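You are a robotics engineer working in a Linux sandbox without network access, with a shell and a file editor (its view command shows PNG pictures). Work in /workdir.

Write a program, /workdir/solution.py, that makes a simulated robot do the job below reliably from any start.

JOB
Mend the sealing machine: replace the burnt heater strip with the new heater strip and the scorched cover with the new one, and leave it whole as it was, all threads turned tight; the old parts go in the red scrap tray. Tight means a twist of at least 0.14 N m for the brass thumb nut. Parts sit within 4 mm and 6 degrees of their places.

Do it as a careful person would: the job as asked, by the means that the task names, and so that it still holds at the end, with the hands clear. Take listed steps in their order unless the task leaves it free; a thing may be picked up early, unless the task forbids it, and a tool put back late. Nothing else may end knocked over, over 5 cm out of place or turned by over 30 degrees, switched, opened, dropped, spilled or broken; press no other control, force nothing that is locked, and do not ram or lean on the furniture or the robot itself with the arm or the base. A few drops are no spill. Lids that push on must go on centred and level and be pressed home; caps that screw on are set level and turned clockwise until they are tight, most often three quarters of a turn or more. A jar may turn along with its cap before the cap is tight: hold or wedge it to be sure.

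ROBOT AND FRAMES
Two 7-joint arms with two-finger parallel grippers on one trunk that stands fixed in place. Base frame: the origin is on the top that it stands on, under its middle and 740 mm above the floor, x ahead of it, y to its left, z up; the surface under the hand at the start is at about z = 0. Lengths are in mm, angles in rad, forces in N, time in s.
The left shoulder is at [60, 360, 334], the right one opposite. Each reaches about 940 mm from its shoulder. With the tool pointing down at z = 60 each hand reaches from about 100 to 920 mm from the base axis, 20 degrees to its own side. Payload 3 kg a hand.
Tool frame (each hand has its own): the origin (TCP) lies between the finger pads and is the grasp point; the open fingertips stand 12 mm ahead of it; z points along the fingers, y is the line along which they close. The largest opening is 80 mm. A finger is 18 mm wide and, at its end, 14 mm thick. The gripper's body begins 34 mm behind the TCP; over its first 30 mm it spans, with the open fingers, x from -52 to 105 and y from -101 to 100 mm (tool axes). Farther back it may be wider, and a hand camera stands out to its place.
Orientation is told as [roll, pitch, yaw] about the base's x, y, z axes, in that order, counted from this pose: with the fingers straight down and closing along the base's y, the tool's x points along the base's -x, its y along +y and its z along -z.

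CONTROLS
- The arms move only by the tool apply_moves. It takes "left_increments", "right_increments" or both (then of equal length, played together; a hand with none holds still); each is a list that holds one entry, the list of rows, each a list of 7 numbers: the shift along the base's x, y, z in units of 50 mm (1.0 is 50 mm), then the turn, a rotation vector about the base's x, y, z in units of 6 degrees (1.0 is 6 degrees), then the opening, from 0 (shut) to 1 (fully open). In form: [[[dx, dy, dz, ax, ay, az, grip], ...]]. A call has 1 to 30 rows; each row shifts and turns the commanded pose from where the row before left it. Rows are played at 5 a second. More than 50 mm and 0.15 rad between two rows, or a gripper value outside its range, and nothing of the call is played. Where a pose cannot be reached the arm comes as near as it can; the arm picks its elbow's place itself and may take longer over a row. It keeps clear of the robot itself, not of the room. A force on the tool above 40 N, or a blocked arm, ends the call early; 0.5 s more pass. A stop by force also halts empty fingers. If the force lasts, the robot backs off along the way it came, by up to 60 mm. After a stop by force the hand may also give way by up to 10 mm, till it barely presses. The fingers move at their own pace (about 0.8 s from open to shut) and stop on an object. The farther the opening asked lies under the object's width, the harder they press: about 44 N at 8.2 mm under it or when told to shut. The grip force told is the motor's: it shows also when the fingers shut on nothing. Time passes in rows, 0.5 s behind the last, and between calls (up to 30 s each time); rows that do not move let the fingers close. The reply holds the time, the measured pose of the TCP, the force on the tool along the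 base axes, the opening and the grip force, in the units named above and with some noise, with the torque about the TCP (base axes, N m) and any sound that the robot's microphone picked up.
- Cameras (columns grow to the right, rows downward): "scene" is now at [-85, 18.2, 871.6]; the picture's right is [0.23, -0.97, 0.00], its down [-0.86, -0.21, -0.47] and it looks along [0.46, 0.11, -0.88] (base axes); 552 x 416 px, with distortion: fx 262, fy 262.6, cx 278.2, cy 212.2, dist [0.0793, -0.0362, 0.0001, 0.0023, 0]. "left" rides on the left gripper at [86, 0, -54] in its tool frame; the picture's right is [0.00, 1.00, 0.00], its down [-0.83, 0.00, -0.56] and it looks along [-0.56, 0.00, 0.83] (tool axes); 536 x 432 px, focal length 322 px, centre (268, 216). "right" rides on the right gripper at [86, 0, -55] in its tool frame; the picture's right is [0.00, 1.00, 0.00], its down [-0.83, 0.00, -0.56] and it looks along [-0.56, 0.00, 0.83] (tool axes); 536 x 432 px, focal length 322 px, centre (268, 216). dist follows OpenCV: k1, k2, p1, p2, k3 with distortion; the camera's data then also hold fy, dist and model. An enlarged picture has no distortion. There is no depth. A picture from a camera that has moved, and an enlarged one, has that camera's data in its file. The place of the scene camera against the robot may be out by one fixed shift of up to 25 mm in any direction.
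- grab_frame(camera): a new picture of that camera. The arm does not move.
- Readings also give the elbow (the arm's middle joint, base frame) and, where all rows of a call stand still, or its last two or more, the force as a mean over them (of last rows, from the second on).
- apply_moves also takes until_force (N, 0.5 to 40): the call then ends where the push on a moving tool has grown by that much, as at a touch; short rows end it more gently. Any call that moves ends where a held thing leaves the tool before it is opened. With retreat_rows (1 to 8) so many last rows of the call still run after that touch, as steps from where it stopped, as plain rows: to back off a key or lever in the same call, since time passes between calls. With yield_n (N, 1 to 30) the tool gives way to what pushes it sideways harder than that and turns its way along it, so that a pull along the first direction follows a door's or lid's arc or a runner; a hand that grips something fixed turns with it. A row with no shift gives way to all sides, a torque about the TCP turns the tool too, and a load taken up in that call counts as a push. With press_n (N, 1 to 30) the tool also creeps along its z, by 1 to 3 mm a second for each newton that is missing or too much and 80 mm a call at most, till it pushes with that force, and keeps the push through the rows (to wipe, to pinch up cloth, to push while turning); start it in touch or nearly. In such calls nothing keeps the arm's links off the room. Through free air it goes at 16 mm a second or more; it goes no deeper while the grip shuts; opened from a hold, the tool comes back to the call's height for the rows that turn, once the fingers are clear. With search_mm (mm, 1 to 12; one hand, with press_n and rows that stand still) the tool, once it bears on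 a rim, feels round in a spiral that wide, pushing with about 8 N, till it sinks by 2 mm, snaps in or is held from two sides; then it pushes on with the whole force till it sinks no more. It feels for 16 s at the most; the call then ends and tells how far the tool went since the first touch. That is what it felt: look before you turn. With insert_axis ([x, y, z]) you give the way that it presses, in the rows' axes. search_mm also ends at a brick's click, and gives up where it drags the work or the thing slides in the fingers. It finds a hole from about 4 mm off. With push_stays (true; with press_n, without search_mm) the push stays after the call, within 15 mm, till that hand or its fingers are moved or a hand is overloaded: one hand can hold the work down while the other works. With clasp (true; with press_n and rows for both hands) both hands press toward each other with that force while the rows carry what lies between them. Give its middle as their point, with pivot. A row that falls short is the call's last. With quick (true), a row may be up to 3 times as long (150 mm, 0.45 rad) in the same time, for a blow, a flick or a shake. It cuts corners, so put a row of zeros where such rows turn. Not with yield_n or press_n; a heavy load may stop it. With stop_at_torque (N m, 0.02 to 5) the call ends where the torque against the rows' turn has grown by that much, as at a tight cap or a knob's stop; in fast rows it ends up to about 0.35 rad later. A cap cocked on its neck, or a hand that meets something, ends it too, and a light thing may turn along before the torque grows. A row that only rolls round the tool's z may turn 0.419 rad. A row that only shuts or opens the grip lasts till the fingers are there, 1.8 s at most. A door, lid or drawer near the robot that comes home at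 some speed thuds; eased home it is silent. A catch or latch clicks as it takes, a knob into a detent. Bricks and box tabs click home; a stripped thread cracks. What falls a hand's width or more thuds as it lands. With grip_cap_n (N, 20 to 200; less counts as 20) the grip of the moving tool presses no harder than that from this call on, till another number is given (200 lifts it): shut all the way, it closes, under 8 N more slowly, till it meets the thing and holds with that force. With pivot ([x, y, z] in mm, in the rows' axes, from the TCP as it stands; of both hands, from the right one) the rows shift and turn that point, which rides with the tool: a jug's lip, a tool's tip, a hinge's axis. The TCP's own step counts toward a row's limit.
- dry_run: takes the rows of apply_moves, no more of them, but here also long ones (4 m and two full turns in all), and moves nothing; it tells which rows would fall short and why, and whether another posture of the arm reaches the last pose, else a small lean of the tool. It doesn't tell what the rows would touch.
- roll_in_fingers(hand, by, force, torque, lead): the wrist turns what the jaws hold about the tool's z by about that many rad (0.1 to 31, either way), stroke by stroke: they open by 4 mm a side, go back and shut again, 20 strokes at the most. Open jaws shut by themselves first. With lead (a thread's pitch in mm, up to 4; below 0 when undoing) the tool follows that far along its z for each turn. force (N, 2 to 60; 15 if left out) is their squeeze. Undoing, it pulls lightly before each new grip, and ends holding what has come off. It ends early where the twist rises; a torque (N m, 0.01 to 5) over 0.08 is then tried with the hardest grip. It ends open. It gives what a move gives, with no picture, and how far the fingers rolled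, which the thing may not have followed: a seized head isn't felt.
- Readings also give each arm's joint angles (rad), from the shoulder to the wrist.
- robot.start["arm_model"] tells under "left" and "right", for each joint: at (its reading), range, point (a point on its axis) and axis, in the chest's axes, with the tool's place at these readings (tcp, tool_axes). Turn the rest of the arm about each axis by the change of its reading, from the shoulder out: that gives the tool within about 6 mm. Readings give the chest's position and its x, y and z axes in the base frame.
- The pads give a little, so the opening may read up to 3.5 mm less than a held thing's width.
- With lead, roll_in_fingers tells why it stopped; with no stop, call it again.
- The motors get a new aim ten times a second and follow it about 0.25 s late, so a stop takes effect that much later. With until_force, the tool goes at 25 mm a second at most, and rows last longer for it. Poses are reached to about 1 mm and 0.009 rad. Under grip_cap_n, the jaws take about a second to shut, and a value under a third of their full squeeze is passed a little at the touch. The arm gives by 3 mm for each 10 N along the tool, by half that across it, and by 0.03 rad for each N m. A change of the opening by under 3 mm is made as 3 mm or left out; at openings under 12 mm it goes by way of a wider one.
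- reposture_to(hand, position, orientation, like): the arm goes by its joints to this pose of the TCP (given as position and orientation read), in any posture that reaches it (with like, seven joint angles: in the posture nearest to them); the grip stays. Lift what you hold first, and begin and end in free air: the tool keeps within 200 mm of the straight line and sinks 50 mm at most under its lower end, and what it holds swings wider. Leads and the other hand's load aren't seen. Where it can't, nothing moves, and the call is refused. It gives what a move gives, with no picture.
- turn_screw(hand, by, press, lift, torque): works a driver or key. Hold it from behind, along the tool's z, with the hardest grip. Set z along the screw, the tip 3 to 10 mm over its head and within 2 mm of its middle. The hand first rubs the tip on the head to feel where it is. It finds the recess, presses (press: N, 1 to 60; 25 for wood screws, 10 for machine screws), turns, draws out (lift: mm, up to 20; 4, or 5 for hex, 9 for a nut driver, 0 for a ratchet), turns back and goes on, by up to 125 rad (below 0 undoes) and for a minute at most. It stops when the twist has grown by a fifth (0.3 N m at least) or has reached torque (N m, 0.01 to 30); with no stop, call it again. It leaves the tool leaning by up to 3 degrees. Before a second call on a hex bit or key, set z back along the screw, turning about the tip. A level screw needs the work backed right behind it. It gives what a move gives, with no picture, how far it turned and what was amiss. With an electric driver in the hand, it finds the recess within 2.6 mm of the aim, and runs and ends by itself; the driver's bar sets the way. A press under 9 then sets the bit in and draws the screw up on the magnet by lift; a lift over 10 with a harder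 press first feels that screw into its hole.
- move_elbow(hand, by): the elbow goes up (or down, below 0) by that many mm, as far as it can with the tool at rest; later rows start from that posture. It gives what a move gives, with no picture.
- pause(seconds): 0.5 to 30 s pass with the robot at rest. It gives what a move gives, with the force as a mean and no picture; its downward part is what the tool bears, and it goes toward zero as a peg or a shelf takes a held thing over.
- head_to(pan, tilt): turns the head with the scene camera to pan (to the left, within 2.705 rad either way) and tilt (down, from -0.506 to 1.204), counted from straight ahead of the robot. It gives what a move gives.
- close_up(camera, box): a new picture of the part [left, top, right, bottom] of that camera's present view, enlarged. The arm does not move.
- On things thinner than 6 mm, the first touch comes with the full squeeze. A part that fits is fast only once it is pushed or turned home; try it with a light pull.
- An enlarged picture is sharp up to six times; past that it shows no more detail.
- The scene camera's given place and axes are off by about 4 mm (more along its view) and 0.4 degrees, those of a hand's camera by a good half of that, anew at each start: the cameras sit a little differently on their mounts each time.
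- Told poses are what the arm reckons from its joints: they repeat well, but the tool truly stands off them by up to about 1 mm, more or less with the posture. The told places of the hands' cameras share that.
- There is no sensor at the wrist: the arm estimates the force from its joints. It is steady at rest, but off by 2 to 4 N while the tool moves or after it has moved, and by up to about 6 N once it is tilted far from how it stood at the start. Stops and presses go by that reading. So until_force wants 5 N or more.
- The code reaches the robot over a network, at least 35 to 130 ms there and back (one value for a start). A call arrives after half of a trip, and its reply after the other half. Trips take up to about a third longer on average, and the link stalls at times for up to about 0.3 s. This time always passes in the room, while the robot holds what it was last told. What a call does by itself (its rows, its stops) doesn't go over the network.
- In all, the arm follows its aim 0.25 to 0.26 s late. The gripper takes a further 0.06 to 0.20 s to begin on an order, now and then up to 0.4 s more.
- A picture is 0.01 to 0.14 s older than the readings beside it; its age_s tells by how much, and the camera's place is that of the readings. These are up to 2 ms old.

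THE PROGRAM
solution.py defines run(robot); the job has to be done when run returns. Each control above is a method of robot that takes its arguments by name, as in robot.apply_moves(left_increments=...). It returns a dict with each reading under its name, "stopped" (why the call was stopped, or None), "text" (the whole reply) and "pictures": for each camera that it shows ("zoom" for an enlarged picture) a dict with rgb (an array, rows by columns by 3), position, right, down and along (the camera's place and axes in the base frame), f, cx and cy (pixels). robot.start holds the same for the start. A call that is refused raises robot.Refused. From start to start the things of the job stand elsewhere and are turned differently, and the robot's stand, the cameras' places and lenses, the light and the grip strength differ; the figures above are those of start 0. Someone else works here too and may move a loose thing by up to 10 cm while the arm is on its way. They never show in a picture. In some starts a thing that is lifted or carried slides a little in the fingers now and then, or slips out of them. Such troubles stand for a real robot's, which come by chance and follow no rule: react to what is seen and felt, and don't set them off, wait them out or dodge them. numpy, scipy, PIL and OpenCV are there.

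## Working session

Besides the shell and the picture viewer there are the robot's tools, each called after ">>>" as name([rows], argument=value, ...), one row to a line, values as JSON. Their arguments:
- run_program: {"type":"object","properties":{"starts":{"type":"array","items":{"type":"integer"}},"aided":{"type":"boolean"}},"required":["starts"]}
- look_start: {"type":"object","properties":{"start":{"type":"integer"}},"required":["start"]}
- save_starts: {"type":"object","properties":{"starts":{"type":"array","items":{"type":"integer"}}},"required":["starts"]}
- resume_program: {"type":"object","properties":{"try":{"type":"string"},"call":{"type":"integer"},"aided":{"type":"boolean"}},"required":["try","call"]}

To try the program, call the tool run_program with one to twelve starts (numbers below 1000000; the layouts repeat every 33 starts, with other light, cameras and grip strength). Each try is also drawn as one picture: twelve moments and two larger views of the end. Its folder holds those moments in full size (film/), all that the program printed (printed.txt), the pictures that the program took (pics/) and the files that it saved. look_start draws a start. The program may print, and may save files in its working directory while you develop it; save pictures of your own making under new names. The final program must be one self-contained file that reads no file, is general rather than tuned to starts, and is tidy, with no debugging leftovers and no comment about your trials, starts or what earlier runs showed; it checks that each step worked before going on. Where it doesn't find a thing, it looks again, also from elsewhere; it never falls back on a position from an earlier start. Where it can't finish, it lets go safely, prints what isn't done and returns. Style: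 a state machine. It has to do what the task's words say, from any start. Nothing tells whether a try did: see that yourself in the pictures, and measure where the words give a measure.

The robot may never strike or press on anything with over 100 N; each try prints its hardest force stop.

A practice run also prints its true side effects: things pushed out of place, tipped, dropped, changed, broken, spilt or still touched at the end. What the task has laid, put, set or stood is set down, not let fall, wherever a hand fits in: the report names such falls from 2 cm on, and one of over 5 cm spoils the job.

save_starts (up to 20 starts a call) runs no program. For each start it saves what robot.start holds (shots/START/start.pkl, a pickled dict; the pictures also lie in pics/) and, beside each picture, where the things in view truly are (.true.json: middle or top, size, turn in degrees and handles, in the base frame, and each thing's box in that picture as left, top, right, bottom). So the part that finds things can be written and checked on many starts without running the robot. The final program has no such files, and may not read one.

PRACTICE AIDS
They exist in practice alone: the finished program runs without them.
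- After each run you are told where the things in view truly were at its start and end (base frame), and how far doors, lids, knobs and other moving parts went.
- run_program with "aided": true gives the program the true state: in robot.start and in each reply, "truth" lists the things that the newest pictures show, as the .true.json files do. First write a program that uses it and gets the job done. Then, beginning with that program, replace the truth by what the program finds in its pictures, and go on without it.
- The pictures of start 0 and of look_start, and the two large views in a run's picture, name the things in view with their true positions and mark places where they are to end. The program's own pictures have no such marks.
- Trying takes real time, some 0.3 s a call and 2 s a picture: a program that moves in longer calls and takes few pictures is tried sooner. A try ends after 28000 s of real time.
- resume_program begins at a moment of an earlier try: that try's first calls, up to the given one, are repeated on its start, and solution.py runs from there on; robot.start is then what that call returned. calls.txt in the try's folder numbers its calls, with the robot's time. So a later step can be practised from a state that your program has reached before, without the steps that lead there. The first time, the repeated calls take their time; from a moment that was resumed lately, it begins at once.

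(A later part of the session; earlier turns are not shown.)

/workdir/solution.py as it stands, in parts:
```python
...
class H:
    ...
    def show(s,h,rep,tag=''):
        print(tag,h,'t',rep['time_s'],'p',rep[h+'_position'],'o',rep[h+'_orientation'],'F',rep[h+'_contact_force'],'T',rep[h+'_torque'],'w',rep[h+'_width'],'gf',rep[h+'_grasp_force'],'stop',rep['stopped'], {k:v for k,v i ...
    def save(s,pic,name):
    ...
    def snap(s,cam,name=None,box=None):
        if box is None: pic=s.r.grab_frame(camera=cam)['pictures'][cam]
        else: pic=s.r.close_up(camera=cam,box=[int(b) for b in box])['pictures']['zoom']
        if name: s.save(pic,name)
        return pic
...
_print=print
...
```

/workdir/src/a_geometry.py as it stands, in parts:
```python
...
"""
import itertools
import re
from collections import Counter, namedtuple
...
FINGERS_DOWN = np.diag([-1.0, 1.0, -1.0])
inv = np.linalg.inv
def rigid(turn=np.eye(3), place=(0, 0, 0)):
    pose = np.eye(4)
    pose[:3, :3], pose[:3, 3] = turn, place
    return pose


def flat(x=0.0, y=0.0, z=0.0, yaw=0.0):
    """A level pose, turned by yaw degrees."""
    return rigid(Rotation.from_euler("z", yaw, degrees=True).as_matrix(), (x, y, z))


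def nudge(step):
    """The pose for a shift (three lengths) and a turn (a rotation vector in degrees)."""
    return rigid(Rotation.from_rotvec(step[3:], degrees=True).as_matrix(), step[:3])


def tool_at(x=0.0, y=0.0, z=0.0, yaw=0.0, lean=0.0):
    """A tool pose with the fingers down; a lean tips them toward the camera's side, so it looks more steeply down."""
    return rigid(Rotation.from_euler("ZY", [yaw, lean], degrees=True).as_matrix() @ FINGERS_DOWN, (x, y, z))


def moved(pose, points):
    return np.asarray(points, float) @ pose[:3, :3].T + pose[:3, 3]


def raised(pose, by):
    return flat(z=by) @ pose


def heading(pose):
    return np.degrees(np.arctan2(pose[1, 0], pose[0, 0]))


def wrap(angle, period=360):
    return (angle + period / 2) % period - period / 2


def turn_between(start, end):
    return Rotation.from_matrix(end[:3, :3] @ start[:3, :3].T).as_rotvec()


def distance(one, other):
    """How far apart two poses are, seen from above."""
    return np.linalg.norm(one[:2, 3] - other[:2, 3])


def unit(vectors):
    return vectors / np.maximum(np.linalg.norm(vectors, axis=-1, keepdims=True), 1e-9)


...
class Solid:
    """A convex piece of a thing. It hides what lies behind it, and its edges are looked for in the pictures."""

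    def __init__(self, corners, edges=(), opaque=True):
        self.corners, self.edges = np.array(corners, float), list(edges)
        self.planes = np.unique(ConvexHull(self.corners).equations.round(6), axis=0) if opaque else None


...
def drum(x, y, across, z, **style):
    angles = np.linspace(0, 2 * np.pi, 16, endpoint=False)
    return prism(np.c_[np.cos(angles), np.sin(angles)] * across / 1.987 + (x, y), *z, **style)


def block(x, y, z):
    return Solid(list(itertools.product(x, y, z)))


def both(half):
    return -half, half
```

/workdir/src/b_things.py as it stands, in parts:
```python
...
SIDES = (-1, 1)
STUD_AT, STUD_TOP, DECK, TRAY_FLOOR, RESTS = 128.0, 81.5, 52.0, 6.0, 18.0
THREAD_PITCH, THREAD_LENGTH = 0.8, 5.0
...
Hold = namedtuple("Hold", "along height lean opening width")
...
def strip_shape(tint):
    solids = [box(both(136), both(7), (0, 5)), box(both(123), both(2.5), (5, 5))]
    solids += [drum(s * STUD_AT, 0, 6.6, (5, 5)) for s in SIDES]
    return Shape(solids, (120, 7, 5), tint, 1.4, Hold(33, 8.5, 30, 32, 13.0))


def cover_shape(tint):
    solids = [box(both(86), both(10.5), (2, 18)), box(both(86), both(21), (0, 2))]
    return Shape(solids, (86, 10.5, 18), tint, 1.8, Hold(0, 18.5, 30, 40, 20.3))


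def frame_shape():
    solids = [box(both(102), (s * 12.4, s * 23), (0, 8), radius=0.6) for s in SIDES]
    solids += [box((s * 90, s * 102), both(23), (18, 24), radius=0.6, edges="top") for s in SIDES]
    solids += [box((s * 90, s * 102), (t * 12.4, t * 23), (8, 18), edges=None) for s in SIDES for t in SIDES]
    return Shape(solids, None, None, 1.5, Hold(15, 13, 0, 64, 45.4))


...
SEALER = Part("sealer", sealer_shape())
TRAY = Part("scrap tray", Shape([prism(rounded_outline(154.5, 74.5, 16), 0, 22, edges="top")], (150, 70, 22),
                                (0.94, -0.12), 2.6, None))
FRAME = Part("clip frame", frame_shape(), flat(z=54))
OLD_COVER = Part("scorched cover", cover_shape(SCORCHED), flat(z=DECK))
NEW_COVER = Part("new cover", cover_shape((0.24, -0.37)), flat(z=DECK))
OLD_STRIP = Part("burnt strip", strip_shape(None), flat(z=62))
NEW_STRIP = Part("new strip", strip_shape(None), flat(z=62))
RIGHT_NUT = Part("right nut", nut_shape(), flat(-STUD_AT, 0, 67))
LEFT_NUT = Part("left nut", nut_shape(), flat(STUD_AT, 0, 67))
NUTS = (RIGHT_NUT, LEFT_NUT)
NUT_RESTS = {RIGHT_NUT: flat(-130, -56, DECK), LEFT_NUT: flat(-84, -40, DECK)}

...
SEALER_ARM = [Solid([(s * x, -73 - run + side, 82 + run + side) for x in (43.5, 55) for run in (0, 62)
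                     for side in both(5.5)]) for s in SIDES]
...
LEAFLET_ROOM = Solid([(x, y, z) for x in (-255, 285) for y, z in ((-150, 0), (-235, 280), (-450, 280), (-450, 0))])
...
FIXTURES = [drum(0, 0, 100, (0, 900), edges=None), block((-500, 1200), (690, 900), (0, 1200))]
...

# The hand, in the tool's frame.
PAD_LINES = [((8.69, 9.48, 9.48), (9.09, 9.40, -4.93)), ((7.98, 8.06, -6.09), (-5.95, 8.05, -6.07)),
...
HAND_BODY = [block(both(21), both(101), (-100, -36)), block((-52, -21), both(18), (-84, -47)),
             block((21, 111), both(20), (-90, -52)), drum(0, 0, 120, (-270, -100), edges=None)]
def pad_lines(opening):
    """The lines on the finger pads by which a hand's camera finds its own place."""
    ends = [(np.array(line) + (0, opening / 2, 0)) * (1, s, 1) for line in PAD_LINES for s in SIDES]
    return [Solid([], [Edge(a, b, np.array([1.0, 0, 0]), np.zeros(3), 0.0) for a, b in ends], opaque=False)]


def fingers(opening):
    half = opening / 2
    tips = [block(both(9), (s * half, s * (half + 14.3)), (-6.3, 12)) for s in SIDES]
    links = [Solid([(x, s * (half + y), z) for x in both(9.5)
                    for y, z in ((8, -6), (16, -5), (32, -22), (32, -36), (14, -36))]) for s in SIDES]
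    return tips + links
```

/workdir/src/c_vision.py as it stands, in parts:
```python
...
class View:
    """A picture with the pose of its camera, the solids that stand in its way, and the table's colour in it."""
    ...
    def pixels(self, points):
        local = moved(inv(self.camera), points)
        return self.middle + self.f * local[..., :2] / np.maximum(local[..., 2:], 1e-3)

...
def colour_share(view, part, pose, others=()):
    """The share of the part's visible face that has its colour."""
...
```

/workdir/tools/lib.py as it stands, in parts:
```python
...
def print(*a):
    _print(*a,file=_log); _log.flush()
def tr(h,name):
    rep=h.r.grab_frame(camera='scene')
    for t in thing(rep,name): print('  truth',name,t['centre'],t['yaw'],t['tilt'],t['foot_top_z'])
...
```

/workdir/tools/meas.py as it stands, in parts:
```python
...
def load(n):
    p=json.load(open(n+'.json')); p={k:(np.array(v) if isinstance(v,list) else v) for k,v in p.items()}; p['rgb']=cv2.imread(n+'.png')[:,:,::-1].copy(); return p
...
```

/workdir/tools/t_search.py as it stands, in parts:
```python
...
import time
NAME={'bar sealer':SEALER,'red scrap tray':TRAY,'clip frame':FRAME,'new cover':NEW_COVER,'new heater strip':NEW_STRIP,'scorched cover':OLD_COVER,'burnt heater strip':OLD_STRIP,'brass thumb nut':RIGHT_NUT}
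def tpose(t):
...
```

```bash
cd /workdir; grep -n "right t" runs/017_start0/log.txt | awk 'NR>=33 && NR<=50' | cut -c1-250; echo; cat runs/017_start0/printed.txt | head -30; ls runs; grep -n "RIF" -A1 runs/017_start0/log.txt | cut -c1-400 | head -20; cat tools/e13.py tools/e15.py | head -40
```

```text
82: right t 484.0 p [268.1, 14.5, 85.5] o [0.004, 0.005, -2.782] F [-0.1, 0.0, -1.1] T [0.03, 0.04, 0.18] w 28.8 gf 0.1 stop None {}
83: right t 487.2 p [267.9, 13.9, 85.1] o [0.002, 0.005, 0.513] F [-2.9, -3.5, 0.8] T [-0.11, -0.08, 0.16] w 19.8 gf 22.8 stop None {'left_mean force': [-1.92, 0.56, 0.47], 'right_mean force': [-3.03, -3.37, 0.77]}
86: right t 490.4 p [268.3, 14.5, 84.5] o [0.002, 0.002, -2.78] F [0.2, 0.7, -1.5] T [0.0, 0.07, 0.11] w 28.8 gf 0.1 stop None {}
87: right t 494.2 p [267.5, 14.0, 84.3] o [0.002, 0.0, 0.508] F [-2.5, -3.3, 1.8] T [-0.17, 0.06, 0.21] w 19.8 gf 22.3 stop None {'left_mean force': [-1.83, 0.55, 0.46], 'right_mean force': [-2.44, -3.64, 1.85]}
90: right t 497.4 p [268.0, 14.8, 84.5] o [0.002, 0.005, -2.782] F [1.6, 0.3, -1.1] T [0.01, 0.09, 0.17] w 28.8 gf 0.1 stop None {}
91: right t 500.8 p [267.3, 13.9, 83.9] o [0.0, 0.002, 0.512] F [-4.2, -2.9, -0.2] T [-0.15, 0.05, 0.2] w 19.8 gf 26.1 stop None {'left_mean force': [-1.76, 0.51, 0.33], 'right_mean force': [-4.38, -3.17, -0.23]}
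94: right t 504.2 p [267.7, 14.9, 84.1] o [-0.002, 0.005, -2.782] F [-0.4, -0.8, -2.3] T [0.22, -0.06, 0.24] w 28.8 gf 0.1 stop None {}
95: right t 507.8 p [267.7, 13.8, 83.6] o [0.003, 0.005, 0.517] F [-2.1, -5.4, 0.4] T [0.01, 0.05, 0.15] w 19.8 gf 26.7 stop None {'left_mean force': [-1.79, 0.53, 0.4], 'right_mean force': [-2.28, -5.22, 0.77]}
98: right t 511.0 p [268.0, 15.0, 83.6] o [-0.002, 0.005, -2.782] F [0.8, 1.0, -0.5] T [-0.07, 0.02, 0.12] w 28.8 gf 0.1 stop None {}
99: right t 514.6 p [267.4, 13.8, 83.0] o [0.002, 0.004, 0.508] F [-3.2, -4.9, -2.3] T [0.04, 0.03, 0.06] w 19.8 gf 25.6 stop None {'left_mean force': [-1.9, 0.56, 0.29], 'right_mean force': [-3.1, -5.02, -2.35]}
102: right t 517.8 p [268.5, 15.1, 82.7] o [0.002, 0.005, -2.784] F [-1.3, 0.4, -0.2] T [0.06, -0.13, 0.17] w 28.8 gf 0.1 stop None {}
103: right t 521.0 p [267.4, 14.0, 82.3] o [0.003, 0.005, 0.509] F [-1.4, -4.9, -0.7] T [0.07, 0.07, 0.2] w 19.8 gf 23.0 stop None {'left_mean force': [-1.88, 0.56, 0.25], 'right_mean force': [-1.62, -4.49, -0.59]}
106: right t 524.2 p [268.1, 15.0, 82.9] o [0.0, -0.002, -2.778] F [-0.2, 0.2, -1.0] T [-0.06, -0.03, 0.18] w 28.8 gf 0.0 stop None {}
107: right t 527.4 p [267.2, 13.8, 82.7] o [0.003, 0.005, 0.508] F [-4.3, -4.1, -0.2] T [-0.21, -0.11, 0.16] w 19.8 gf 23.1 stop None {'left_mean force': [-1.87, 0.55, 0.27], 'right_mean force': [-4.12, -3.64, -0.63]}
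110: right t 530.6 p [268.7, 15.0, 82.4] o [0.004, -0.002, -2.78] F [-2.7, 2.2, -1.4] T [-0.07, -0.34, 0.11] w 28.8 gf 0.1 stop None {}
111: right t 532.3 p [268.3, 13.7, 82.4] o [0.002, 0.003, 2.932] F [-0.2, -0.1, -1.3] T [-0.03, -0.16, 0.23] w 20.9 gf 27.8 stop stopped in row 4 (right hand): the torque grew by the amount asked; the commanded pose is now the measured one {}
114: right t 533.9 p [268.3, 13.7, 82.4] o [0.003, 0.002, 2.929] F [1.5, 1.7, -1.3] T [-0.27, -0.08, 0.17] w 20.9 gf 27.1 stop None {'left_mean force': [-1.97, 0.55, 0.23], 'right_mean force': [0.52, 0.65, -1.13]}
115: right t 535.1 p [268.3, 13.7, 82.4] o [0.003, 0.002, 2.929] F [-1.2, 0.3, -1.2] T [-0.1, -0.08, 0.08] w 28.8 gf 0.0 stop None {'left_mean force': [-1.98, 0.56, 0.23], 'right_mean force': [-0.79, 0.41, -1.35]}

002_start1
004_start0
005_start0
006_start0
007_start0
008_start0
009_start0
010_start0
011_start0
011_start1
011_start24
012_start0
013_start0
013_start24
013_start3
014_start30
015_start0
015_start14
015_start24
015_start3
016_start14
017_start0
018_start0
019_start0
020_start0
118:RIF 0.2
119- right t 551.8 p [267.6, 14.5, 82.2] o [0.002, 0.005, 1.501] F [-3.3, 0.5, -0.8] T [0.03, -0.31, 0.29] w 33.8 gf 0.1 stop the twist at the wrist rose to the torque asked for {'left_mean force': [-1.97, 0.56, 0.2], 'right_mean force': [-3.29, 0.28, -0.86], 'fingers rolled': 0.384, 'strokes': 2}
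--
123:RIF 0.3
124- right t 563.9 p [267.7, 14.9, 81.9] o [0.002, 0.003, 1.405] F [-0.6, 0.9, -0.8] T [-0.07, -0.09, 0.12] w 32.0 gf 0.1 stop the twist at the wrist rose to the torque asked for {'left_mean force': [-2.01, 0.6, 0.09], 'right_mean force': [-0.65, 1.0, -0.93], 'fingers rolled': 0.035, 'strokes': 2}
--
202:RIF 0.3
203- right t 713.6 p [253.2, 269.7, 81.7] o [-0.002, -0.003, -2.436] F [-0.2, -0.2, -2.2] T [0.03, 0.0, 0.07] w 33.8 gf 0.1 stop None {'left_mean force': [-2.27, 0.26, 0.18], 'right_mean force': [-0.1, -0.11, -2.09], 'fingers rolled': 2.007, 'strokes': 3}
--
206:RIF 0.5
207- right t 731.0 p [253.9, 269.5, 82.0] o [-0.002, -0.009, 2.913] F [-0.6, -0.1, 0.3] T [0.02, -0.08, 0.09] w 32.0 gf 0.0 stop None {'left_mean force': [-2.37, 0.01, 0.29], 'right_mean force': [-0.44, 0.16, -0.07], 'fingers rolled': 2.007, 'strokes': 3}
--
210:RIF 0.8
211- right t 748.6 p [253.1, 269.1, 82.1] o [0.007, 0.0, 1.972] F [-3.4, -0.5, -1.4] T [0.01, -0.29, 0.13] w 31.7 gf 0.0 stop None {'left_mean force': [-2.38, -0.23, 0.54], 'right_mean force': [-2.71, -0.74, -1.3], 'fingers rolled': 2.007, 'strokes': 3}
--
214:RIF 1.2
215- right t 764.8 p [252.7, 268.6, 82.1] o [0.005, -0.002, 1.035] F [-1.0, -1.2, 0.0] T [0.31, -0.12, 0.08] w 33.1 gf 0.1 stop None {'left_mean force': [-2.54, -0.18, 0.54], 'right_mean force': [-1.21, -1.17, 0.0], 'fingers rolled': 2.007, 'strokes': 2}
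--
218:RIF 2.0
219- right t 790.5 p [252.5, 269.8, 81.9] o [0.002, -0.003, 1.145] F [-2.5, 0.4, -2.5] T [0.06, -0.33, 0.14] w 33.5 gf 0.0 stop None {'left_mean force': [-2.41, 0.04, 0.74], 'right_mean force': [-1.94, -0.05, -1.69], 'fingers rolled': 2.007, 'strokes': 2}
def run(robot):
    h=H(robot)
    for k in('left_position','left_joint angles','left_elbow','right_position','right_joint angles','right_elbow'): _print(k,robot.start[k])
    h.snap('scene','sc')
    a='right'; R=h.cmd[a][1]
    def test(tag):
        t=dry(h,a,[([251,268,120],R),([251,268,82],R)])['text']; _print(tag,t[:300].replace('\n',' | '), h.last['left_joint angles'],h.last['left_elbow'],h.last['right_elbow'])
    test('as is')
    for by in(60,60,-200,-60):
        try: h.upd(robot.move_elbow(hand='right',by=by)); h.sync(a); test('right %d'%by)
        except robot.Refused as e: _print(e)
    for by in(60,-100,-60):
        try: h.upd(robot.move_elbow(hand='left',by=by)); test('left %d'%by)
        except robot.Refused as e: _print(e)
def run(robot):
    h=H(robot); a='right'; Z=lambda z:np.array([0,0,z])
    def yaw():
        rep=robot.grab_frame(camera='scene'); return [t['yaw'] for t in thing(rep,'brass thumb nut') if t['centre'][1]<30]
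    def q(rows,**kw):
        rep=h.upd(robot.apply_moves(right_increments=[rows],**kw))
        if rep['stopped']: h.sync(a)
        _print(round(np.degrees(rep['right_orientation'][2]),1),'nut',yaw(),'Tz',rep['right_torque'][2],'w',rep['right_width'],'gf',rep['right_grasp_force'],(rep['stopped'] or '')[:60],rep.get('heard',''))
    q(still(h,a,0.36,3)); q(still(h,a,0.19,3))
    for i in range(15): q(roll_rows(h,a,np.radians(4),0.19)+still(h,a,0.19,2))
    q(still(h,a,0.36,3)); q(roll_rows(h,a,np.radians(-10),0.36)+roll_rows(h,a,np.radians(5),0.36)+still(h,a,0.36,2)); q(still(h,a,0,3))
    for i in range(10): q(roll_rows(h,a,np.radians(4),0)+still(h,a,0,2))
    q(still(h,a,0.36,3))
```

```bash
cd /workdir/tools; df -h /workdir | tail -1; cat > layouts.py <<'E'
from dv import *
import glob
def layout(s):
    T={}
    for f in sorted(glob.glob(f'/workdir/shots/{s}/pics/*true.json')):
        t=json.load(open(f)); t=t if isinstance(t,list) else t['things']
        for x in t: T.setdefault(x['name'],x)
    return T
def tpose(t):
    if t['name']=='bar sealer': return flat(*t['centre'][:2],0,t['yaw']+180)@flat(0,25)
    if t['name']=='red scrap tray': return flat(*t['top'][:2],0,wrap(t['yaw']+90,180))
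    return flat(*t['centre'][:2],t['foot_top_z'][0],wrap(t['yaw']+(90 if 'tray' in t['name'] else 0),180))
E
cat > t_reach.py <<'E'
from layouts import *
def slack(P,sg):
    S=np.array([60,360*sg,334.]); z=P[:3,2]; F=P[:3,3]-207*z; d=S-F; d=unit(d-z*(d@z)); return np.linalg.norm(F+88*d-S)-212
for s in range(33):
    T=layout(s); o=[]
    try:
        S=tpose(T['bar sealer']); st=tpose(T['new heater strip']); c=tpose(T['new cover']); tr=tpose(T['red scrap tray'])
    except KeyError as e: print(s,'missing',e); continue
    g=st@tool_at(-33,0,8.5,0,30); k=c@tool_at(0,0,18.5,0,30); a=S@tool_at(33,0,70.5,180,30)
    t=tr@tool_at(-33,35,14.5,0,30); u=tr@tool_at(40,-25,24.5,0,30)
    e=inv(S)@tr
    print(s,'strip',[round(slack(raised(g,h),1)) for h in(0,30,70)],'cover',[round(slack(raised(k,h),1)) for h in(0,70)],'seal',round(slack(raised(a,40),1)),'tray',[round(slack(raised(t,h),-1)) for h in(0,70)],round(slack(raised(u,70),-1)),'tray in sealer',e[:2,3].round(),round(wrap(heading(e),180)%180), 'Lnut',round(np.linalg.norm((S@flat(128))[:2,3]-(60,360))))
E
python3 t_reach.py
```

```text
/dev/vda        252G  1.9G   80G   3% /
0 strip [7, -3, -10] cover [59, 44] seal 62 tray [101, 84] 112 tray in sealer [-301.   -4.] 85 Lnut 214
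1 strip [79, 72, 67] cover [125, 114] seal 74 tray [133, 118] 143 tray in sealer [-247.  -33.] 90 Lnut 228
2 strip [54, 45, 40] cover [108, 95] seal 59 tray [79, 60] 75 tray in sealer [-305.   36.] 75 Lnut 210
3 strip [39, 30, 24] cover [90, 77] seal 30 tray [169, 156] 190 tray in sealer [-321. -144.] 82 Lnut 166
4 strip [74, 67, 62] cover [119, 108] seal 41 tray [87, 70] 105 tray in sealer [-321.  -15.] 95 Lnut 203
5 strip [24, 14, 8] cover [70, 56] seal 47 tray [69, 50] 68 tray in sealer [-268.  -36.] 91 Lnut 185
6 strip [45, 37, 31] cover [87, 74] seal 62 tray [107, 92] 133 tray in sealer [-287.  -43.] 104 Lnut 231
7 strip [101, 95, 90] cover [152, 141] seal 43 tray [98, 82] 112 tray in sealer [-281.   -4.] 99 Lnut 205
8 strip [45, 36, 31] cover [90, 77] seal 78 tray [75, 56] 70 tray in sealer [-274.  -13.] 83 Lnut 239
9 strip [13, 3, -4] cover [64, 50] seal 38 tray [115, 99] 117 tray in sealer [-255.    6.] 94 Lnut 199
10 strip [72, 64, 59] cover [120, 109] seal 38 tray [92, 75] 103 tray in sealer [-313.  -21.] 90 Lnut 199
11 strip [24, 15, 8] cover [78, 64] seal 78 tray [113, 98] 136 tray in sealer [-277.  -32.] 95 Lnut 230
12 strip [52, 44, 39] cover [97, 84] seal 38 tray [111, 96] 136 tray in sealer [-297.  -28.] 103 Lnut 199
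13 strip [13, 2, -5] cover [73, 57] seal 63 tray [68, 49] 62 tray in sealer [-295.    6.] 85 Lnut 234
14 strip [68, 60, 55] cover [62, 48] seal 54 tray [80, 61] 69 tray in sealer [-285.   -4.] 79 Lnut 212
15 strip [60, 52, 47] cover [113, 101] seal 45 tray [91, 73] 92 tray in sealer [-295.   -9.] 88 Lnut 214
16 strip [93, 86, 82] cover [137, 126] seal 45 tray [90, 71] 75 tray in sealer [-288.   -9.] 75 Lnut 205
17 strip [95, 88, 84] cover [148, 137] seal 56 tray [69, 51] 86 tray in sealer [-291.   37.] 105 Lnut 219
18 strip [58, 50, 45] cover [100, 88] seal 98 tray [65, 47] 87 tray in sealer [-277.   20.] 96 Lnut 236
19 strip [41, 32, 26] cover [124, 113] seal 38 tray [101, 85] 114 tray in sealer [-319.  -39.] 88 Lnut 199
20 strip [26, 17, 11] cover [74, 61] seal 81 tray [134, 120] 158 tray in sealer [-271.  -78.] 92 Lnut 225
21 strip [105, 99, 94] cover [110, 98] seal 52 tray [73, 56] 99 tray in sealer [-309.    9.] 107 Lnut 214
22 strip [49, 40, 35] cover [100, 88] seal 47 tray [85, 65] 66 tray in sealer [-297.    1.] 73 Lnut 218
23 strip [11, 2, -5] cover [58, 44] seal 124 tray [97, 82] 130 tray in sealer [-284.  -56.] 93 Lnut 259
24 strip [48, 40, 34] cover [94, 81] seal 77 tray [77, 61] 103 tray in sealer [-305.  -89.] 90 Lnut 199
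25 strip [38, 29, 22] cover [95, 81] seal 82 tray [77, 59] 83 tray in sealer [-278.   -6.] 89 Lnut 241
26 strip [35, 26, 20] cover [91, 77] seal 75 tray [70, 52] 76 tray in sealer [-282.   18.] 91 Lnut 231
27 strip [82, 75, 70] cover [135, 124] seal 58 tray [108, 92] 122 tray in sealer [-304.  -50.] 89 Lnut 222
28 strip [67, 59, 54] cover [120, 108] seal 44 tray [172, 159] 195 tray in sealer [-313. -125.] 89 Lnut 217
29 strip [89, 82, 78] cover [137, 126] seal 38 tray [89, 72] 104 tray in sealer [-288.   15.] 102 Lnut 199
30 strip [28, 19, 12] cover [77, 64] seal 20 tray [61, 41] 48 tray in sealer [-292.    6.] 84 Lnut 161
31 strip [80, 72, 68] cover [118, 107] seal 141 tray [83, 67] 127 tray in sealer [-318.  -39.] 93 Lnut 267
32 missing 'new heater strip'
```

```bash
cd /workdir; for n in nh0 nhz0; do python3 -c "
import json;p=json.load(open('runs/017_start0/$n.json'));print(p)"; done; ls runs/017_start0/pics | head -5; cat runs/017_start0/pics/$(ls runs/017_start0/pics | grep json | sed -n 3p) | head -c 600; grep -h "out of reach" runs/*/log.txt | cut -c150-520 | sort | uniq | head -4; grep -h "left the tool" runs/*/log.txt | cut -c1-400 | head -3; grep -h -i "row [0-9]" runs/016*/printed.txt | cut -c1-420 | head -3
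```

```text
{'position': [303.3, -63.0, 154.6], 'right': [-0.9082, -0.4186, -0.0013], 'down': [-0.3464, 0.7495, 0.5642], 'along': [-0.2352, 0.5128, -0.8257], 'f': 321.5, 'cx': 268.0, 'cy': 216.0, 'age_s': 0.034, 'tcp': [268.2, 14.5, 100.2], 'rpy': [0.0, -0.002, 2.004], 'width': 19.8}
{'position': [303.3, -63.0, 154.6], 'right': [-0.9082, -0.4186, -0.0013], 'down': [-0.3463, 0.7495, 0.5642], 'along': [-0.2352, 0.5128, -0.8257], 'f': 687.6, 'cx': 272.3, 'cy': -2.1, 'age_s': 0.038, 'tcp': [268.2, 14.5, 100.2], 'rpy': [0.0, -0.002, 2.004], 'width': 19.8}
319_zoom.json
319_zoom.png
322_scene.json
322_scene.png
323_left.json
{"position": [254.8, 218.3, 162.7], "right": [0.9983, 0.0564, 0.0068], "down": [0.0558, -0.996, 0.071], "along": [0.0108, -0.0705, -0.9975], "f": 321.5, "cx": 268.0, "cy": 216.0, "age_s": 0.048} approached as far as the arm can': "row 8 (row 8: the arm would meet the robot's body; short by 0.0 mm and 0.367 rad)"}
 of reach, approached as far as the arm can': "row 5 (row 5: the arm would meet the robot's body; short by 9.0 mm and 0.07 rad)"}
 of reach, approached as far as the arm can': "row 7 (row 7: the arm would meet the robot's body; short by 0.0 mm and 0.052 rad)"}
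 of reach, approached as far as the arm can': 'row 2 (row 2: joint 3, 7 at its end (1 is at the shoulder); short by 1.0 mm and 0.384 rad)'}
 right t 190.5 p [198.5, 217.7, 103.0] o [-0.005, 0.0, 2.869] F [-0.4, 0.3, -1.2] T [0.05, -0.14, 0.04] w 14.5 gf 0.1 stop stopped in row 2 (right hand): the held thing left the tool; the commanded pose is now the measured one {}
 right t 217.9 p [233.3, -35.0, 119.6] o [0.003, -0.005, 0.983] F [-0.1, 0.7, -0.9] T [-0.05, 0.11, 0.15] w 0.0 gf 25.3 stop stopped in row 5 (right hand): the held thing left the tool; the commanded pose is now the measured one {}
 right t 321.0 p [201.0, 91.0, 115.8] o [0.0, 0.0, 1.567] F [0.8, 0.5, -1.7] T [-0.22, 0.08, 0.1] w 0.0 gf 28.2 stop stopped in row 1 (right hand): the held thing left the tool; the commanded pose is now the measured one {}
as is right hand would fall short: row 1, 2 (row 1: the arm would meet the other arm; short by 64.0 mm and 0.0 rad; another posture of the arm reaches the last pose) [-0.555, -0.494, 0.241, 2.377, 0.119, 1.251, -0.377] [3.1, 302.0, 650.0] [45.8, -176.1, 602.8]
right 60 right hand would fall short: row 1, 2 (row 1: the arm would meet the other arm; short by 73.0 mm and 0.0 rad; another posture of the arm reaches the last pose) [-0.555, -0.494, 0.241, 2.377, 0.119, 1.251, -0.379] [3.1, 302.0, 650.0] [71.0, -184.0, 608.9]
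right 60 right hand would fall short: row 1, 2 (row 1: the arm would meet the other arm; short by 73.0 mm and 0.0 rad; another posture of the arm reaches the last pose) [-0.555, -0.494, 0.241, 2.377, 0.119, 1.251, -0.377] [3.1, 302.0, 650.0] [71.0, -184.0, 608.9]
```

```bash
cd /workdir; grep -l "left the tool" runs/*/log.txt; for f in $(grep -l "left the tool" runs/*/log.txt); do echo $f; grep -B4 -A1 "left the tool" $f | cut -c1-150; done | head -40
```

```text
runs/013_start24/log.txt
runs/015_start24/log.txt
runs/013_start24/log.txt
 right t 187.5 p [198.8, 217.7, 82.6] o [-0.002, 0.0, -2.794] F [-0.3, 0.2, -1.9] T [0.05, 0.02, 0.05] w 20.1 gf 19.7 stop stopped in row 9 (right han
J [0.353, 0.939, 1.049, 1.969, -1.063, 0.927, -1.515]
 right t 188.8 p [198.8, 217.7, 82.6] o [-0.002, 0.0, -2.796] F [0.1, 0.2, -2.2] T [0.05, 0.01, 0.06] w 20.1 gf 20.1 stop stopped in row 4 (right hand
 right t 189.5 p [199.7, 215.9, 96.8] o [0.002, -0.002, -2.798] F [0.0, -1.3, -17.1] T [-0.05, -0.01, 0.02] w 20.1 gf 19.8 stop None {}
 right t 190.5 p [198.5, 217.7, 103.0] o [-0.005, 0.0, 2.869] F [-0.4, 0.3, -1.2] T [0.05, -0.14, 0.04] w 14.5 gf 0.1 stop stopped in row 2 (right han
 right t 193.0 p [198.4, 217.6, 102.6] o [0.0, -0.002, 1.564] F [-1.0, 0.0, -1.4] T [0.01, -0.16, -0.05] w 14.5 gf 0.0 stop None {}
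--
 right t 210.8 p [200.1, 90.7, 72.9] o [-0.002, 0.0, 1.567] F [-1.0, -0.2, -1.1] T [0.03, -0.16, 0.05] w 32.5 gf 0.1 stop None {}
 right t 212.3 p [200.2, 90.7, 72.9] o [-0.002, 0.0, 1.567] F [-1.1, -0.4, -1.0] T [0.09, -0.16, 0.04] w 12.8 gf 36.3 stop None {'left_mean force': [-
 right t 215.5 p [199.8, 90.9, 87.5] o [-0.002, 0.002, 1.565] F [0.5, 3.6, -0.9] T [0.04, -0.09, 0.05] w 12.8 gf 35.6 stop stopped in row 13 (right ha
 right t 216.3 p [197.8, 86.9, 114.4] o [0.001, 0.0, 1.571] F [-1.1, 3.4, -16.9] T [0.18, 0.08, 0.2] w 12.9 gf 35.9 stop None {}
 right t 217.9 p [233.3, -35.0, 119.6] o [0.003, -0.005, 0.983] F [-0.1, 0.7, -0.9] T [-0.05, 0.11, 0.15] w 0.0 gf 25.3 stop stopped in row 5 (right h
 right t 219.5 p [233.4, -34.6, 79.3] o [0.001, 0.0, 0.569] F [-1.0, -0.2, 0.6] T [0.06, -0.12, 0.08] w 0.0 gf 25.0 stop stopped in row 5 (right hand)
runs/015_start24/log.txt
 right t 316.6 p [199.8, 90.8, 78.2] o [0.0, -0.002, 1.567] F [-0.7, -0.4, -2.2] T [0.12, -0.06, 0.02] w 32.0 gf 0.0 stop None {}
 right t 317.3 p [200.2, 90.8, 73.6] o [0.0, 0.0, 1.566] F [0.0, -0.1, -0.8] T [0.07, 0.17, 0.14] w 32.0 gf 0.0 stop None {}
 right t 318.5 p [200.2, 90.8, 73.7] o [0.0, 0.0, 1.566] F [-0.2, -0.1, -0.7] T [0.07, 0.17, 0.14] w 12.8 gf 36.0 stop None {'left_mean force': [0.0, 
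 right t 320.2 p [200.0, 91.1, 76.2] o [0.0, -0.002, 1.567] F [-1.6, -0.3, -4.0] T [0.1, -0.09, 0.0] w 12.8 gf 36.3 stop stopped in row 5 (right hand)
 right t 321.0 p [201.0, 91.0, 115.8] o [0.0, 0.0, 1.567] F [0.8, 0.5, -1.7] T [-0.22, 0.08, 0.1] w 0.0 gf 28.2 stop stopped in row 1 (right hand): th
 right t 322.7 p [200.0, -79.9, 114.8] o [-0.002, -0.002, 1.567] F [0.8, 0.7, -0.9] T [-0.01, 0.07, 0.1] w 0.0 gf 27.8 stop None {}
```

```bash
cd /workdir; cat > src/d_hand.py <<'E'
# ------------------------------------------------------------------------------------------------------------ a hand

FULL_OPENING = 80.0
ROWS_A_CALL = 30


class Setback(Exception):
    """Something went otherwise than planned; the step may be tried again."""


class Dropped(Setback):
    """The fingers have lost what they held."""


class Hand:
    """An arm with its gripper and its camera.

    aim and opening are what it was last told. load is the part that it holds, and held is that part's pose in the
    tool's frame.
    """

    def __init__(self, robot, side, readings):
        self.robot, self.side, self.readings = robot, side, readings
        self.sign = 1 if side == "left" else -1
        self.shoulder = np.array([60.0, 360.0 * self.sign, 334.0])
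        self.aim, self.opening = self.pose, min(self.read("width"), FULL_OPENING)
        self.mount = self.white = self.load = self.held = None
        self.heard = ""

    def read(self, name):
        return self.readings[f"{self.side}_{name}"]

    @property
    def pose(self):
        turn = Rotation.from_euler("xyz", self.read("orientation")).as_matrix()
        return rigid(turn @ FINGERS_DOWN, self.read("position"))

    def call(self, control, **arguments):
        reply = getattr(self.robot, control)(**arguments)
        self.readings.update(reply)
        self.heard += str(reply.get("heard", ""))
        return reply

    def bearing(self, pose):
        """The direction from the shoulder to a pose, in degrees."""
        return np.degrees(np.arctan2(*(pose[:3, 3] - self.shoulder)[1::-1]))

    def wrist_yaw(self, pose):
        """The tool's yaw, counted the way round that the wrist can turn."""
        middle = self.bearing(pose) - 45 * self.sign
        return middle + wrap(np.degrees(np.arctan2(-pose[0, 1], pose[1, 1])) - middle)

    def between(self, start, end, shares):
        """Poses at these shares of the straight way from start to end."""
        yaw, turn = self.wrist_yaw(start), self.wrist_yaw(end) - self.wrist_yaw(start)
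        first, last = flat(yaw=-yaw) @ rigid(start[:3, :3]), flat(yaw=-yaw - turn) @ rigid(end[:3, :3])
        tilt, shift = np.degrees(turn_between(first, last)), end[:3, 3] - start[:3, 3]
        return [flat(*(start[:3, 3] + s * shift), yaw + s * turn) @ nudge([0, 0, 0, *(s * tilt)]) @ first
                for s in shares]

    def swing(self, start, end):
        """The degrees that the tool turns from start to end."""
        return max(abs(self.wrist_yaw(end) - self.wrist_yaw(start)),
                   np.degrees(np.linalg.norm(turn_between(start, end))))

    def trace(self, corners, pace, turn=7.0):
        """Poses along a way through the corners, at most pace (mm) and turn (degrees) apart."""
        poses = []
        for start, end in zip(corners, corners[1:]):
            count = int(max(np.linalg.norm((end - start)[:3, 3]) / pace, self.swing(start, end) / turn) - 1e-6) + 1
            poses += self.between(start, end, np.arange(1, count + 1) / count)
        return poses

    def increments(self, steps):
        before = [self.aim] + [pose for pose, _ in steps]
        rows = [[*(pose - last)[:3, 3] / 50, *np.degrees(turn_between(last, pose)) / 6, opening / FULL_OPENING]
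                for last, (pose, opening) in zip(before, steps)]
        return {f"{self.side}_increments": [np.array(rows).tolist()]}

    def reaches(self, poses):
        """How many of the poses the arm would reach, one after the other."""
        report = self.robot.dry_run(**self.increments([(pose, self.opening) for pose in poses]))["text"]
        short = re.search(r"row (\d+)", report)
        return int(short.group(1)) - 1 if short else len(poses)

    def play(self, steps, **options):
        """Go through the steps, each a pose and an opening. Tells whether it was stopped on the way."""
        for first in range(0, len(steps), ROWS_A_CALL):
            batch = steps[first:first + ROWS_A_CALL]
            reply = self.call("apply_moves", **self.increments(batch), **options)
            halted = bool(reply["stopped"]) or any("out of reach" in key for key in reply)
            self.aim, self.opening = self.pose if halted else batch[-1][0], batch[-1][1]
            if self.load and self.read("width") < self.load.hold.width - 3:
                raise Dropped(f"the {self.load.name} has left the fingers")
            if halted:
                return True
        return False

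    def move(self, *corners, pace=40.0, opening=None, **options):
        """Go straight from corner to corner, and wait a row at each so that it is not cut."""
        poses = []
        for start, end in zip([self.aim, *corners], corners):
            if not np.allclose(start, end, atol=1e-6) or not poses:
                poses += self.trace([start, end], pace) + [end]
        return self.play([(pose, self.opening if opening is None else opening) for pose in poses], **options)

    def feel(self, rise, pace=0.7, force=6.0):
        """Go slowly up or down. Tells whether that much force came up before the end."""
        return self.move(raised(self.aim, rise), pace=pace, until_force=force)

    def grip(self, opening):
        self.play([(self.aim, opening)] * 2)

    def rolled(self, degrees, opening):
        """Steps that roll the tool about its own axis, clockwise as seen from behind it."""
        count = int(abs(degrees) / 23) + 1
        return [(self.aim @ flat(yaw=degrees * (i + 1) / count), opening) for i in range(count)]

    def twist(self):
        """The torque about the upright, as the mean of a few readings."""
        return np.mean([self.call("pause", seconds=0.5)[f"{self.side}_torque"][2] for _ in range(4)])

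    def settle(self, goal, points, tolerance=0.35, tries=6):
        """Come down onto the goal, aiming off against the joints' play till the points (tool frame) are there."""
        aim = goal
        for _ in range(tries):
            if self.move(raised(aim, 3), aim):
                raise Setback(f"the {self.side} hand was stopped on its way")
            if np.linalg.norm((moved(goal, points) - moved(self.pose, points))[:, :2], axis=1).max() < tolerance:
                return
            turn = Rotation.from_rotvec(0.75 * turn_between(self.pose, goal)).as_matrix()
            aim = rigid(turn @ aim[:3, :3], aim[:3, 3] + 0.75 * (goal - self.pose)[:3, 3])

    def take_posture(self, joints):
        """Keep the tool where it is, and bring the arm near these joint angles."""
        orientation = Rotation.from_matrix(self.aim[:3, :3] @ FINGERS_DOWN).as_euler("xyz")
        self.call("reposture_to", hand=self.side, position=self.aim[:3, 3].tolist(),
                  orientation=orientation.tolist(), like=list(joints))
        self.aim = self.pose

    def raise_elbow(self):
        """The elbow sinks sideways with every sweep of the arm, which costs the wrist some of its range."""
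        if abs(self.read("joint angles")[2]) > 0.6:
            self.call("move_elbow", hand=self.side, by=120)
            self.aim = self.pose

    def calibrate(self):
        """Find the camera's true place on the gripper from where it sees the open fingers."""
        picture = self.call("grab_frame", camera=self.side)["pictures"][self.side]
        axes = Rotation.from_matrix(np.array([picture["right"], picture["down"], picture["along"]]).T).as_matrix()
        view = View(picture, inv(self.pose) @ rigid(axes, picture["position"]))
        pads = fit([view], pad_lines(FULL_OPENING), np.eye(4), (8, 8, 8, 0, 0, 0), loose=(0, 0, 0, 0.3, 0.05, 0.3))
        if pads.support < 0.75:
            raise Setback(f"the {self.side} camera does not make out the fingers")
        self.mount, self.white = inv(pads.pose) @ view.camera, view.white

    def view(self, box=None):
        """What the hand's camera sees, or the box of it enlarged."""
        if box is None:
            picture = self.call("grab_frame", camera=self.side)["pictures"][self.side]
        else:
            picture = self.call("close_up", camera=self.side, box=box)["pictures"]["zoom"]
        return View(picture, self.pose @ self.mount, [(fingers(self.read("width")), self.pose)], self.white)
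E
cat > src/e_room.py <<'E'
# -------------------------------------------------------------------------------------------- the room and its ways

def skin(solids, spacing=9.0):
    """Points spread over the edges and faces of the solids."""
    lines = [np.linspace(a, b, int(np.linalg.norm(b - a) / spacing) + 2)
             for solid in solids for face in ConvexHull(solid.corners).simplices
             for a, b in itertools.combinations(solid.corners[face], 2)]
    points = np.concatenate([solid.corners for solid in solids] + lines)
    return points[np.unique(np.rint(points / spacing), axis=0, return_index=True)[1]]


def gaps(points, poses, things):
    """For each pose of the points, how far they keep from the things."""
    cloud = (np.array(poses) @ np.c_[points, np.ones(len(points))].T).astype(np.float32)
    least = np.full(len(poses), np.inf)
    for solids, pose in things:
        for planes in (solid.planes for solid in solids if solid.planes is not None):
            least = np.minimum(least, ((planes @ inv(pose)).astype(np.float32) @ cloud).max(1).min(1))
    return least


def elbow_slack(hand, pose):
    """How much nearer to the shoulder the wrist could come before the elbow is fully bent."""
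    axis = pose[:3, 2]
    inward = hand.shoulder - (pose[:3, 3] - 207 * axis)
    return np.linalg.norm(inward - 88 * unit(inward - axis * (inward @ axis))) - 212


class Room:
    """Where each thing was last seen or left, and how a hand gets past them."""

    def __init__(self):
        self.at = {}
        self.body = skin(HAND_BODY)

    def on_sealer(self, pose):
        x, y, z = (inv(self.at[SEALER]) @ pose)[:3, 3]
        return abs(x) < 150 and -85 < y < 35 and DECK - 5 < z < 90

    def note(self, part, pose):
        """Keep a thing's new pose; what lies on the sealer goes along with it."""
        if part is SEALER and SEALER in self.at:
            for rider in [other for other, place in self.at.items() if self.on_sealer(place)]:
                self.at[rider] = pose @ inv(self.at[SEALER]) @ self.at[rider]
        self.at[part] = pose

    def seat(self, part):
        return self.at[SEALER] @ part.seat

    def things(self, *without):
        """The solids of what may hide a thing or stand in the way, each with its pose."""
        known = [(TRAY_WALLS if part is TRAY else part.solids, pose)
                 for part, pose in self.at.items() if part not in without]
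        return known + ([(SEALER_ARM, self.at[SEALER])] if SEALER in self.at else [])

    def obstacles(self, *without):
        leaflet = ([LEAFLET_ROOM], self.at[SEALER]) if SEALER in self.at else ([ALL_THINGS], np.eye(4))
        return [(FIXTURES, np.eye(4)), leaflet, *self.things(*without)]

    def has_room(self, pose, part):
        """Whether the hand's body is clear of everything at this pose."""
        return gaps(self.body, [pose], self.obstacles(part))[0] > 2

    def ways(self, hand, goal):
        """Ways to the goal as lists of corners, from the best on: short, and well clear of everything."""
        load = [] if hand.load is None else [moved(hand.held, skin([hand.load.bulk]))]
        points = np.concatenate([self.body, skin(fingers(hand.read("width"))), *load])
        things = [([LOW_THINGS], np.eye(4)), *self.obstacles(hand.load)]
        start, queue = hand.aim, []
        least_gap = min(3, *gaps(points, [start, goal], things)) - 1
        sideways = unit(np.cross((0, 0, 1), (goal - start)[:3, 3]))
        for height in np.arange(min(start[2, 3], goal[2, 3]), 400, 20):
            up, over = (raised(pose, max(height - pose[2, 3], 0)) for pose in (start, goal))
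            for aside, turned in itertools.product((0, -60, 60, -130, 130), (0.5, 0, 1)):
                via = rigid(hand.between(up, over, [turned])[0][:3, :3], (up + over)[:3, 3] / 2 + aside * sideways)
                corners = [start, up, via, over, goal]
                length = sum(np.linalg.norm((b - a)[:3, 3]) for a, b in zip(corners, corners[1:]))
                heapq.heappush(queue, (length + 10 * abs(turned - 0.5), len(queue), False, corners))
        while queue:
            cost, number, judged, corners = heapq.heappop(queue)
            if judged:
                yield corners
                continue
            poses = hand.trace(corners, 15)
            gap, slack = gaps(points, poses, things), np.array([elbow_slack(hand, pose) for pose in poses])
            if gap.min() > least_gap:
                cramped = (np.maximum(18 - gap, 0) ** 2).sum() + (np.maximum(10 - slack, 0) ** 2).sum() / 4
                heapq.heappush(queue, (cost + cramped, number, True, corners))

    def route(self, hand, goal, then=()):
        """A way to the goal that the arm can follow, and go on from to the poses in then; or None."""
        for corners in itertools.islice(self.ways(hand, goal), 5):
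            poses = hand.trace([*corners, *then], 120, 30)
            if hand.reaches(poses) == len(poses):
                return corners
        return None

    def travel(self, hand, goal, then=(), opening=None):
        """Take the hand to the goal if there is a way, and tell whether there was."""
        corners = self.route(hand, goal, then)
        if corners and hand.move(*corners[1:], opening=opening):
            raise Setback(f"the {hand.side} hand was stopped on its way")
        return corners is not None
E
cat > src/f_skills.py <<'E'
# ------------------------------------------------------------------------------------------- finding, taking, putting

HIGH_HOVER, LOW_HOVER = 85.0, 32.0


def backed(pose, by):
    """A tool pose drawn back along its own axis."""
    return pose @ flat(z=-by)


def level(pose, height):
    return flat(*pose[:2, 3], height, heading(pose))


def lookouts(hand, centre, height):
    """Tool poses from which the camera looks down on a place, and then on what lies around it."""
    for x, y in ((0, 0), (0, -130), (0, 130), (130, 0), (-60, 0)):
        yield tool_at(centre[0] + x + 25, centre[1] + y, height, 0, 30)


class Worker:
    """What both hands can do with any part."""

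    def __init__(self, robot):
        readings = dict(robot.start)
        self.left, self.right = Hand(robot, "left", readings), Hand(robot, "right", readings)
        self.room = Room()
        self.at = self.room.at

    def go(self, hand, goal, **options):
        if not self.room.travel(hand, goal, **options):
            raise Setback(f"the {hand.side} hand finds no way")

    def look(self, hand, box=None):
        """A view from the hand; a whole one also tells anew how its load lies in the fingers."""
        view = hand.view(box)
        if hand.load and box is None:
            self.check_hold(hand, view)
        if hand.load:
            view.screens.append(([hand.load.bulk], hand.pose @ hand.held))
        return view

    def check_hold(self, hand, view):
        part = hand.load
        spans = (3, 0, 0, 0, 0, 0) if part in NUTS else (5, 0, 2, 0, 2, 0)
        loose = (0, 0.3, 0.3, 0, 0, 0) if part in NUTS else (0, 0.3, 0, 0, 0, 0.5)
        seen = fit([view], part.solids, hand.pose @ hand.held, spans, loose=loose)
        if seen.support > 0.6:
            hand.held = inv(hand.pose) @ seen.pose

    def match(self, views, part, pose, span=4.0, held=None):
        """Fit a part that lies level near a pose. Its support is nil where the colour is wrong."""
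        others = self.room.things(part, held)
        spans = (span, span, 0, 0, 0, 0 if part in NUTS else 2)
        seen = fit(views, part.solids, pose, spans, others, loose=(0, 0, 0.7, 0, 0, 0))
        coloured = colour_share(views[0], part, seen.pose, others) > 0.4
        return seen._replace(pose=level(seen.pose, pose[2, 3]), support=seen.support * coloured)

    def spot(self, hand, part, reach=130.0, swing=20.0):
        """Look for a part where it was left, and else around there. Tells how far it was off, or None."""
        view, known = self.look(hand), self.at[part]
        enough = 0.4 if part is SEALER else 0.65
        best = self.match([view], part, known, held=hand.load)
        if best.support < enough + 0.2 or reach > 130:
            rivals = [self.match([view], part, guess, held=hand.load)
                      for guess in candidates(view, part, known, reach, 0 if part in NUTS else swing)]
            rivals = [seen for seen in rivals if seen.spread[:2].max() < 1.5 and not self.taken(part, seen.pose)]
            best = max([best, *rivals], key=lambda seen: seen.support + 0.07 * (seen is best))
        if best.support < enough:
            return None
        self.room.note(part, best.pose)
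        return distance(best.pose, known) + abs(np.radians(heading(inv(known) @ best.pose))) * part.length / 2

    def taken(self, part, pose):
        """Whether another part of the same kind is known to lie there."""
        return any(other is not part and other.length == part.length and distance(place, pose) < 12
                   for other, place in self.at.items())

    def seek(self, hand, part, reach=160.0, swing=35.0):
        """Look down on a part's surroundings from one place after the other till it is found."""
        for height in (230, 350):
            for lookout in lookouts(hand, self.at[part][:2, 3], height):
                if self.room.travel(hand, lookout) and self.spot(hand, part, reach, swing) is not None:
                    return
        raise Setback(f"the {part.name} is nowhere to be seen")

    def turns(self, hand, part, pose):
        """The poses that are the same to the part, the handiest first: with the camera toward the hand's own arm."""
        if part in NUTS:
            return [pose @ flat(yaw=yaw) for yaw in (0, 30, -30, 60, -60, 90)]
        return sorted((pose, pose @ flat(yaw=180)), key=lambda way: abs(wrap(heading(way) - hand.bearing(way))))

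    def hover(self, hand, part):
        """Bring the hand over a part. Returns the grasp in the part's frame."""
        along, height, lean, opening, _ = part.hold
        grasp = tool_at(-along, 0, height, 0, lean)
        for pose in self.turns(hand, part, self.at[part]):
            goal = pose @ grasp
            if self.room.has_room(goal, part) and self.room.travel(hand, backed(goal, HIGH_HOVER), [goal], opening):
                self.at[part] = pose
                return grasp
        raise Setback(f"the {hand.side} hand cannot get at the {part.name}")

    def close_in(self, hand, part, grasp):
        """From the hover, bring the open fingers round the part, watching that it stays. Tells whether they are."""
        for back in (LOW_HOVER, 0):
            off = self.spot(hand, part)
            if off is None:
                hand.move(backed(hand.aim, HIGH_HOVER - LOW_HOVER))
                self.seek(hand, part)
            if off is None or off > 8:
                return False
            goal = self.at[part] @ grasp
            if back:
                hand.move(backed(goal, back))
            else:
                hand.settle(backed(goal, LOW_HOVER), [(0, 0, 0), (0, 40, 0)], 0.6, 3)
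        start = hand.aim
        if not hand.move(backed(start, -LOW_HOVER), pace=2.5, until_force=8):
            off = self.spot(hand, part)
            if off is not None and off < 3:
                return True
        hand.move(backed(start, 20))
        return False

    def close_on(self, hand, part):
        """Shut the fingers on a part, and tell whether they have it."""
        hand.grip(0)
        if abs(hand.read("width") - part.hold.width) > 2.2:
            hand.grip(part.hold.opening)
            return False
        lying = self.at.pop(part)
        lying = flat(*lying[:3, 3], heading(lying) + wrap(hand.wrist_yaw(hand.pose) - heading(lying)))
        hand.load, hand.held = part, inv(hand.pose) @ lying
        hand.held[1, 3] = 0
        return True

    def take(self, hand, part, pull=12.0):
        """Pick a part up, with no more than that pull."""
        for _ in range(6):
            grasp = self.hover(hand, part)
            hand.raise_elbow()
            if self.close_in(hand, part, grasp):
                if self.close_on(hand, part):
                    break
                hand.move(backed(hand.aim, HIGH_HOVER))
        else:
            raise Setback(f"the fingers do not get hold of the {part.name}")
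        if hand.feel(24, 1.5, pull):
            self.let_go(hand)
            raise Setback(f"the {part.name} does not come free")
        hand.move(raised(hand.aim, 10))

    def let_go(self, hand):
        """Open the fingers and draw back."""
        part = hand.load
        self.at[part], hand.load = hand.pose @ hand.held, None
        hand.grip(part.hold.opening)
        hand.move(backed(hand.aim, 20), pace=10)
        hand.move(backed(hand.aim, HIGH_HOVER - 20))

    def lower_onto(self, hand, place, above, tolerance=0.35):
        """Lower the load from that far above a place till it touches. Returns how far it then is above the place."""
        goal, half = place @ inv(hand.held), hand.load.length / 2
        hand.settle(raised(goal, above), moved(hand.held, [(-half, 0, 0), (half, 0, 0)]), tolerance)
        hand.feel(goal[2, 3] - hand.pose[2, 3] - 6)
        return hand.pose[2, 3] - goal[2, 3]

    def put(self, hand, places):
        """Set the load down on the first of the places, as a function lists them, that the hand can get to."""
        part = hand.load
        for _ in range(3):
            for place in places():
                goal = place @ inv(hand.held)
                if self.room.has_room(goal, part) and self.room.travel(hand, raised(goal, 40), [goal]):
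                    break
            else:
                raise Setback(f"there is no room for the {part.name}")
            self.look(hand)
            if abs(self.lower_onto(hand, place, 8, 1.5)) < 3.5:
                self.let_go(hand)
                self.at[part] = place
                return
            hand.move(raised(goal, 40))
        raise Setback(f"the {part.name} does not come to lie")
E
cat > src/g_job.py <<'E'
# ------------------------------------------------------------------------------------------------------------ the job

RUNNING_GRIP, STROKE_OPENING = 15.2, 29.0
TIGHT_TWIST = 0.28
ASIDE = {"left": tool_at(520, 440, 420), "right": tool_at(400, -250, 350)}
# The left arm's joints for work, and with its shoulder turned away so that the right hand gets at the left nut.
LEFT_AT_WORK = (-0.25, -0.3, 0.1, 2.17, 0.0, 1.27, -0.2)
LEFT_TUCKED_AWAY = (1.0, -0.57, -0.97, 2.14, -0.47, 1.37, 0.2)


class Job(Worker):
    """The state machine. Each state is a method that returns the next state's name."""

    def survey(self):
        for hand in (self.right, self.left):
            hand.move(raised(hand.aim, max(350 - hand.aim[2, 3], 0)), opening=FULL_OPENING)
        self.find_all(self.right, tool_at(230, 40, 355, 0, 20),
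                      {SEALER: flat(250, 100, 0, 90), TRAY: flat(290, -180)})
        for part in (FRAME, OLD_COVER, OLD_STRIP, *NUTS):
            self.at[part] = self.room.seat(part)
        self.tuck_left_away()
        return "frame_off"

    def find_all(self, hand, lookout, windows):
        self.go(hand, lookout)
        if hand.mount is None:
            hand.calibrate()
        for part, window in windows.items():
            self.at[part] = window
            if self.spot(hand, part, 180, 35) is None:
                self.seek(hand, part)

    def tuck_left_away(self):
        self.go(self.left, ASIDE["left"], opening=FULL_OPENING)
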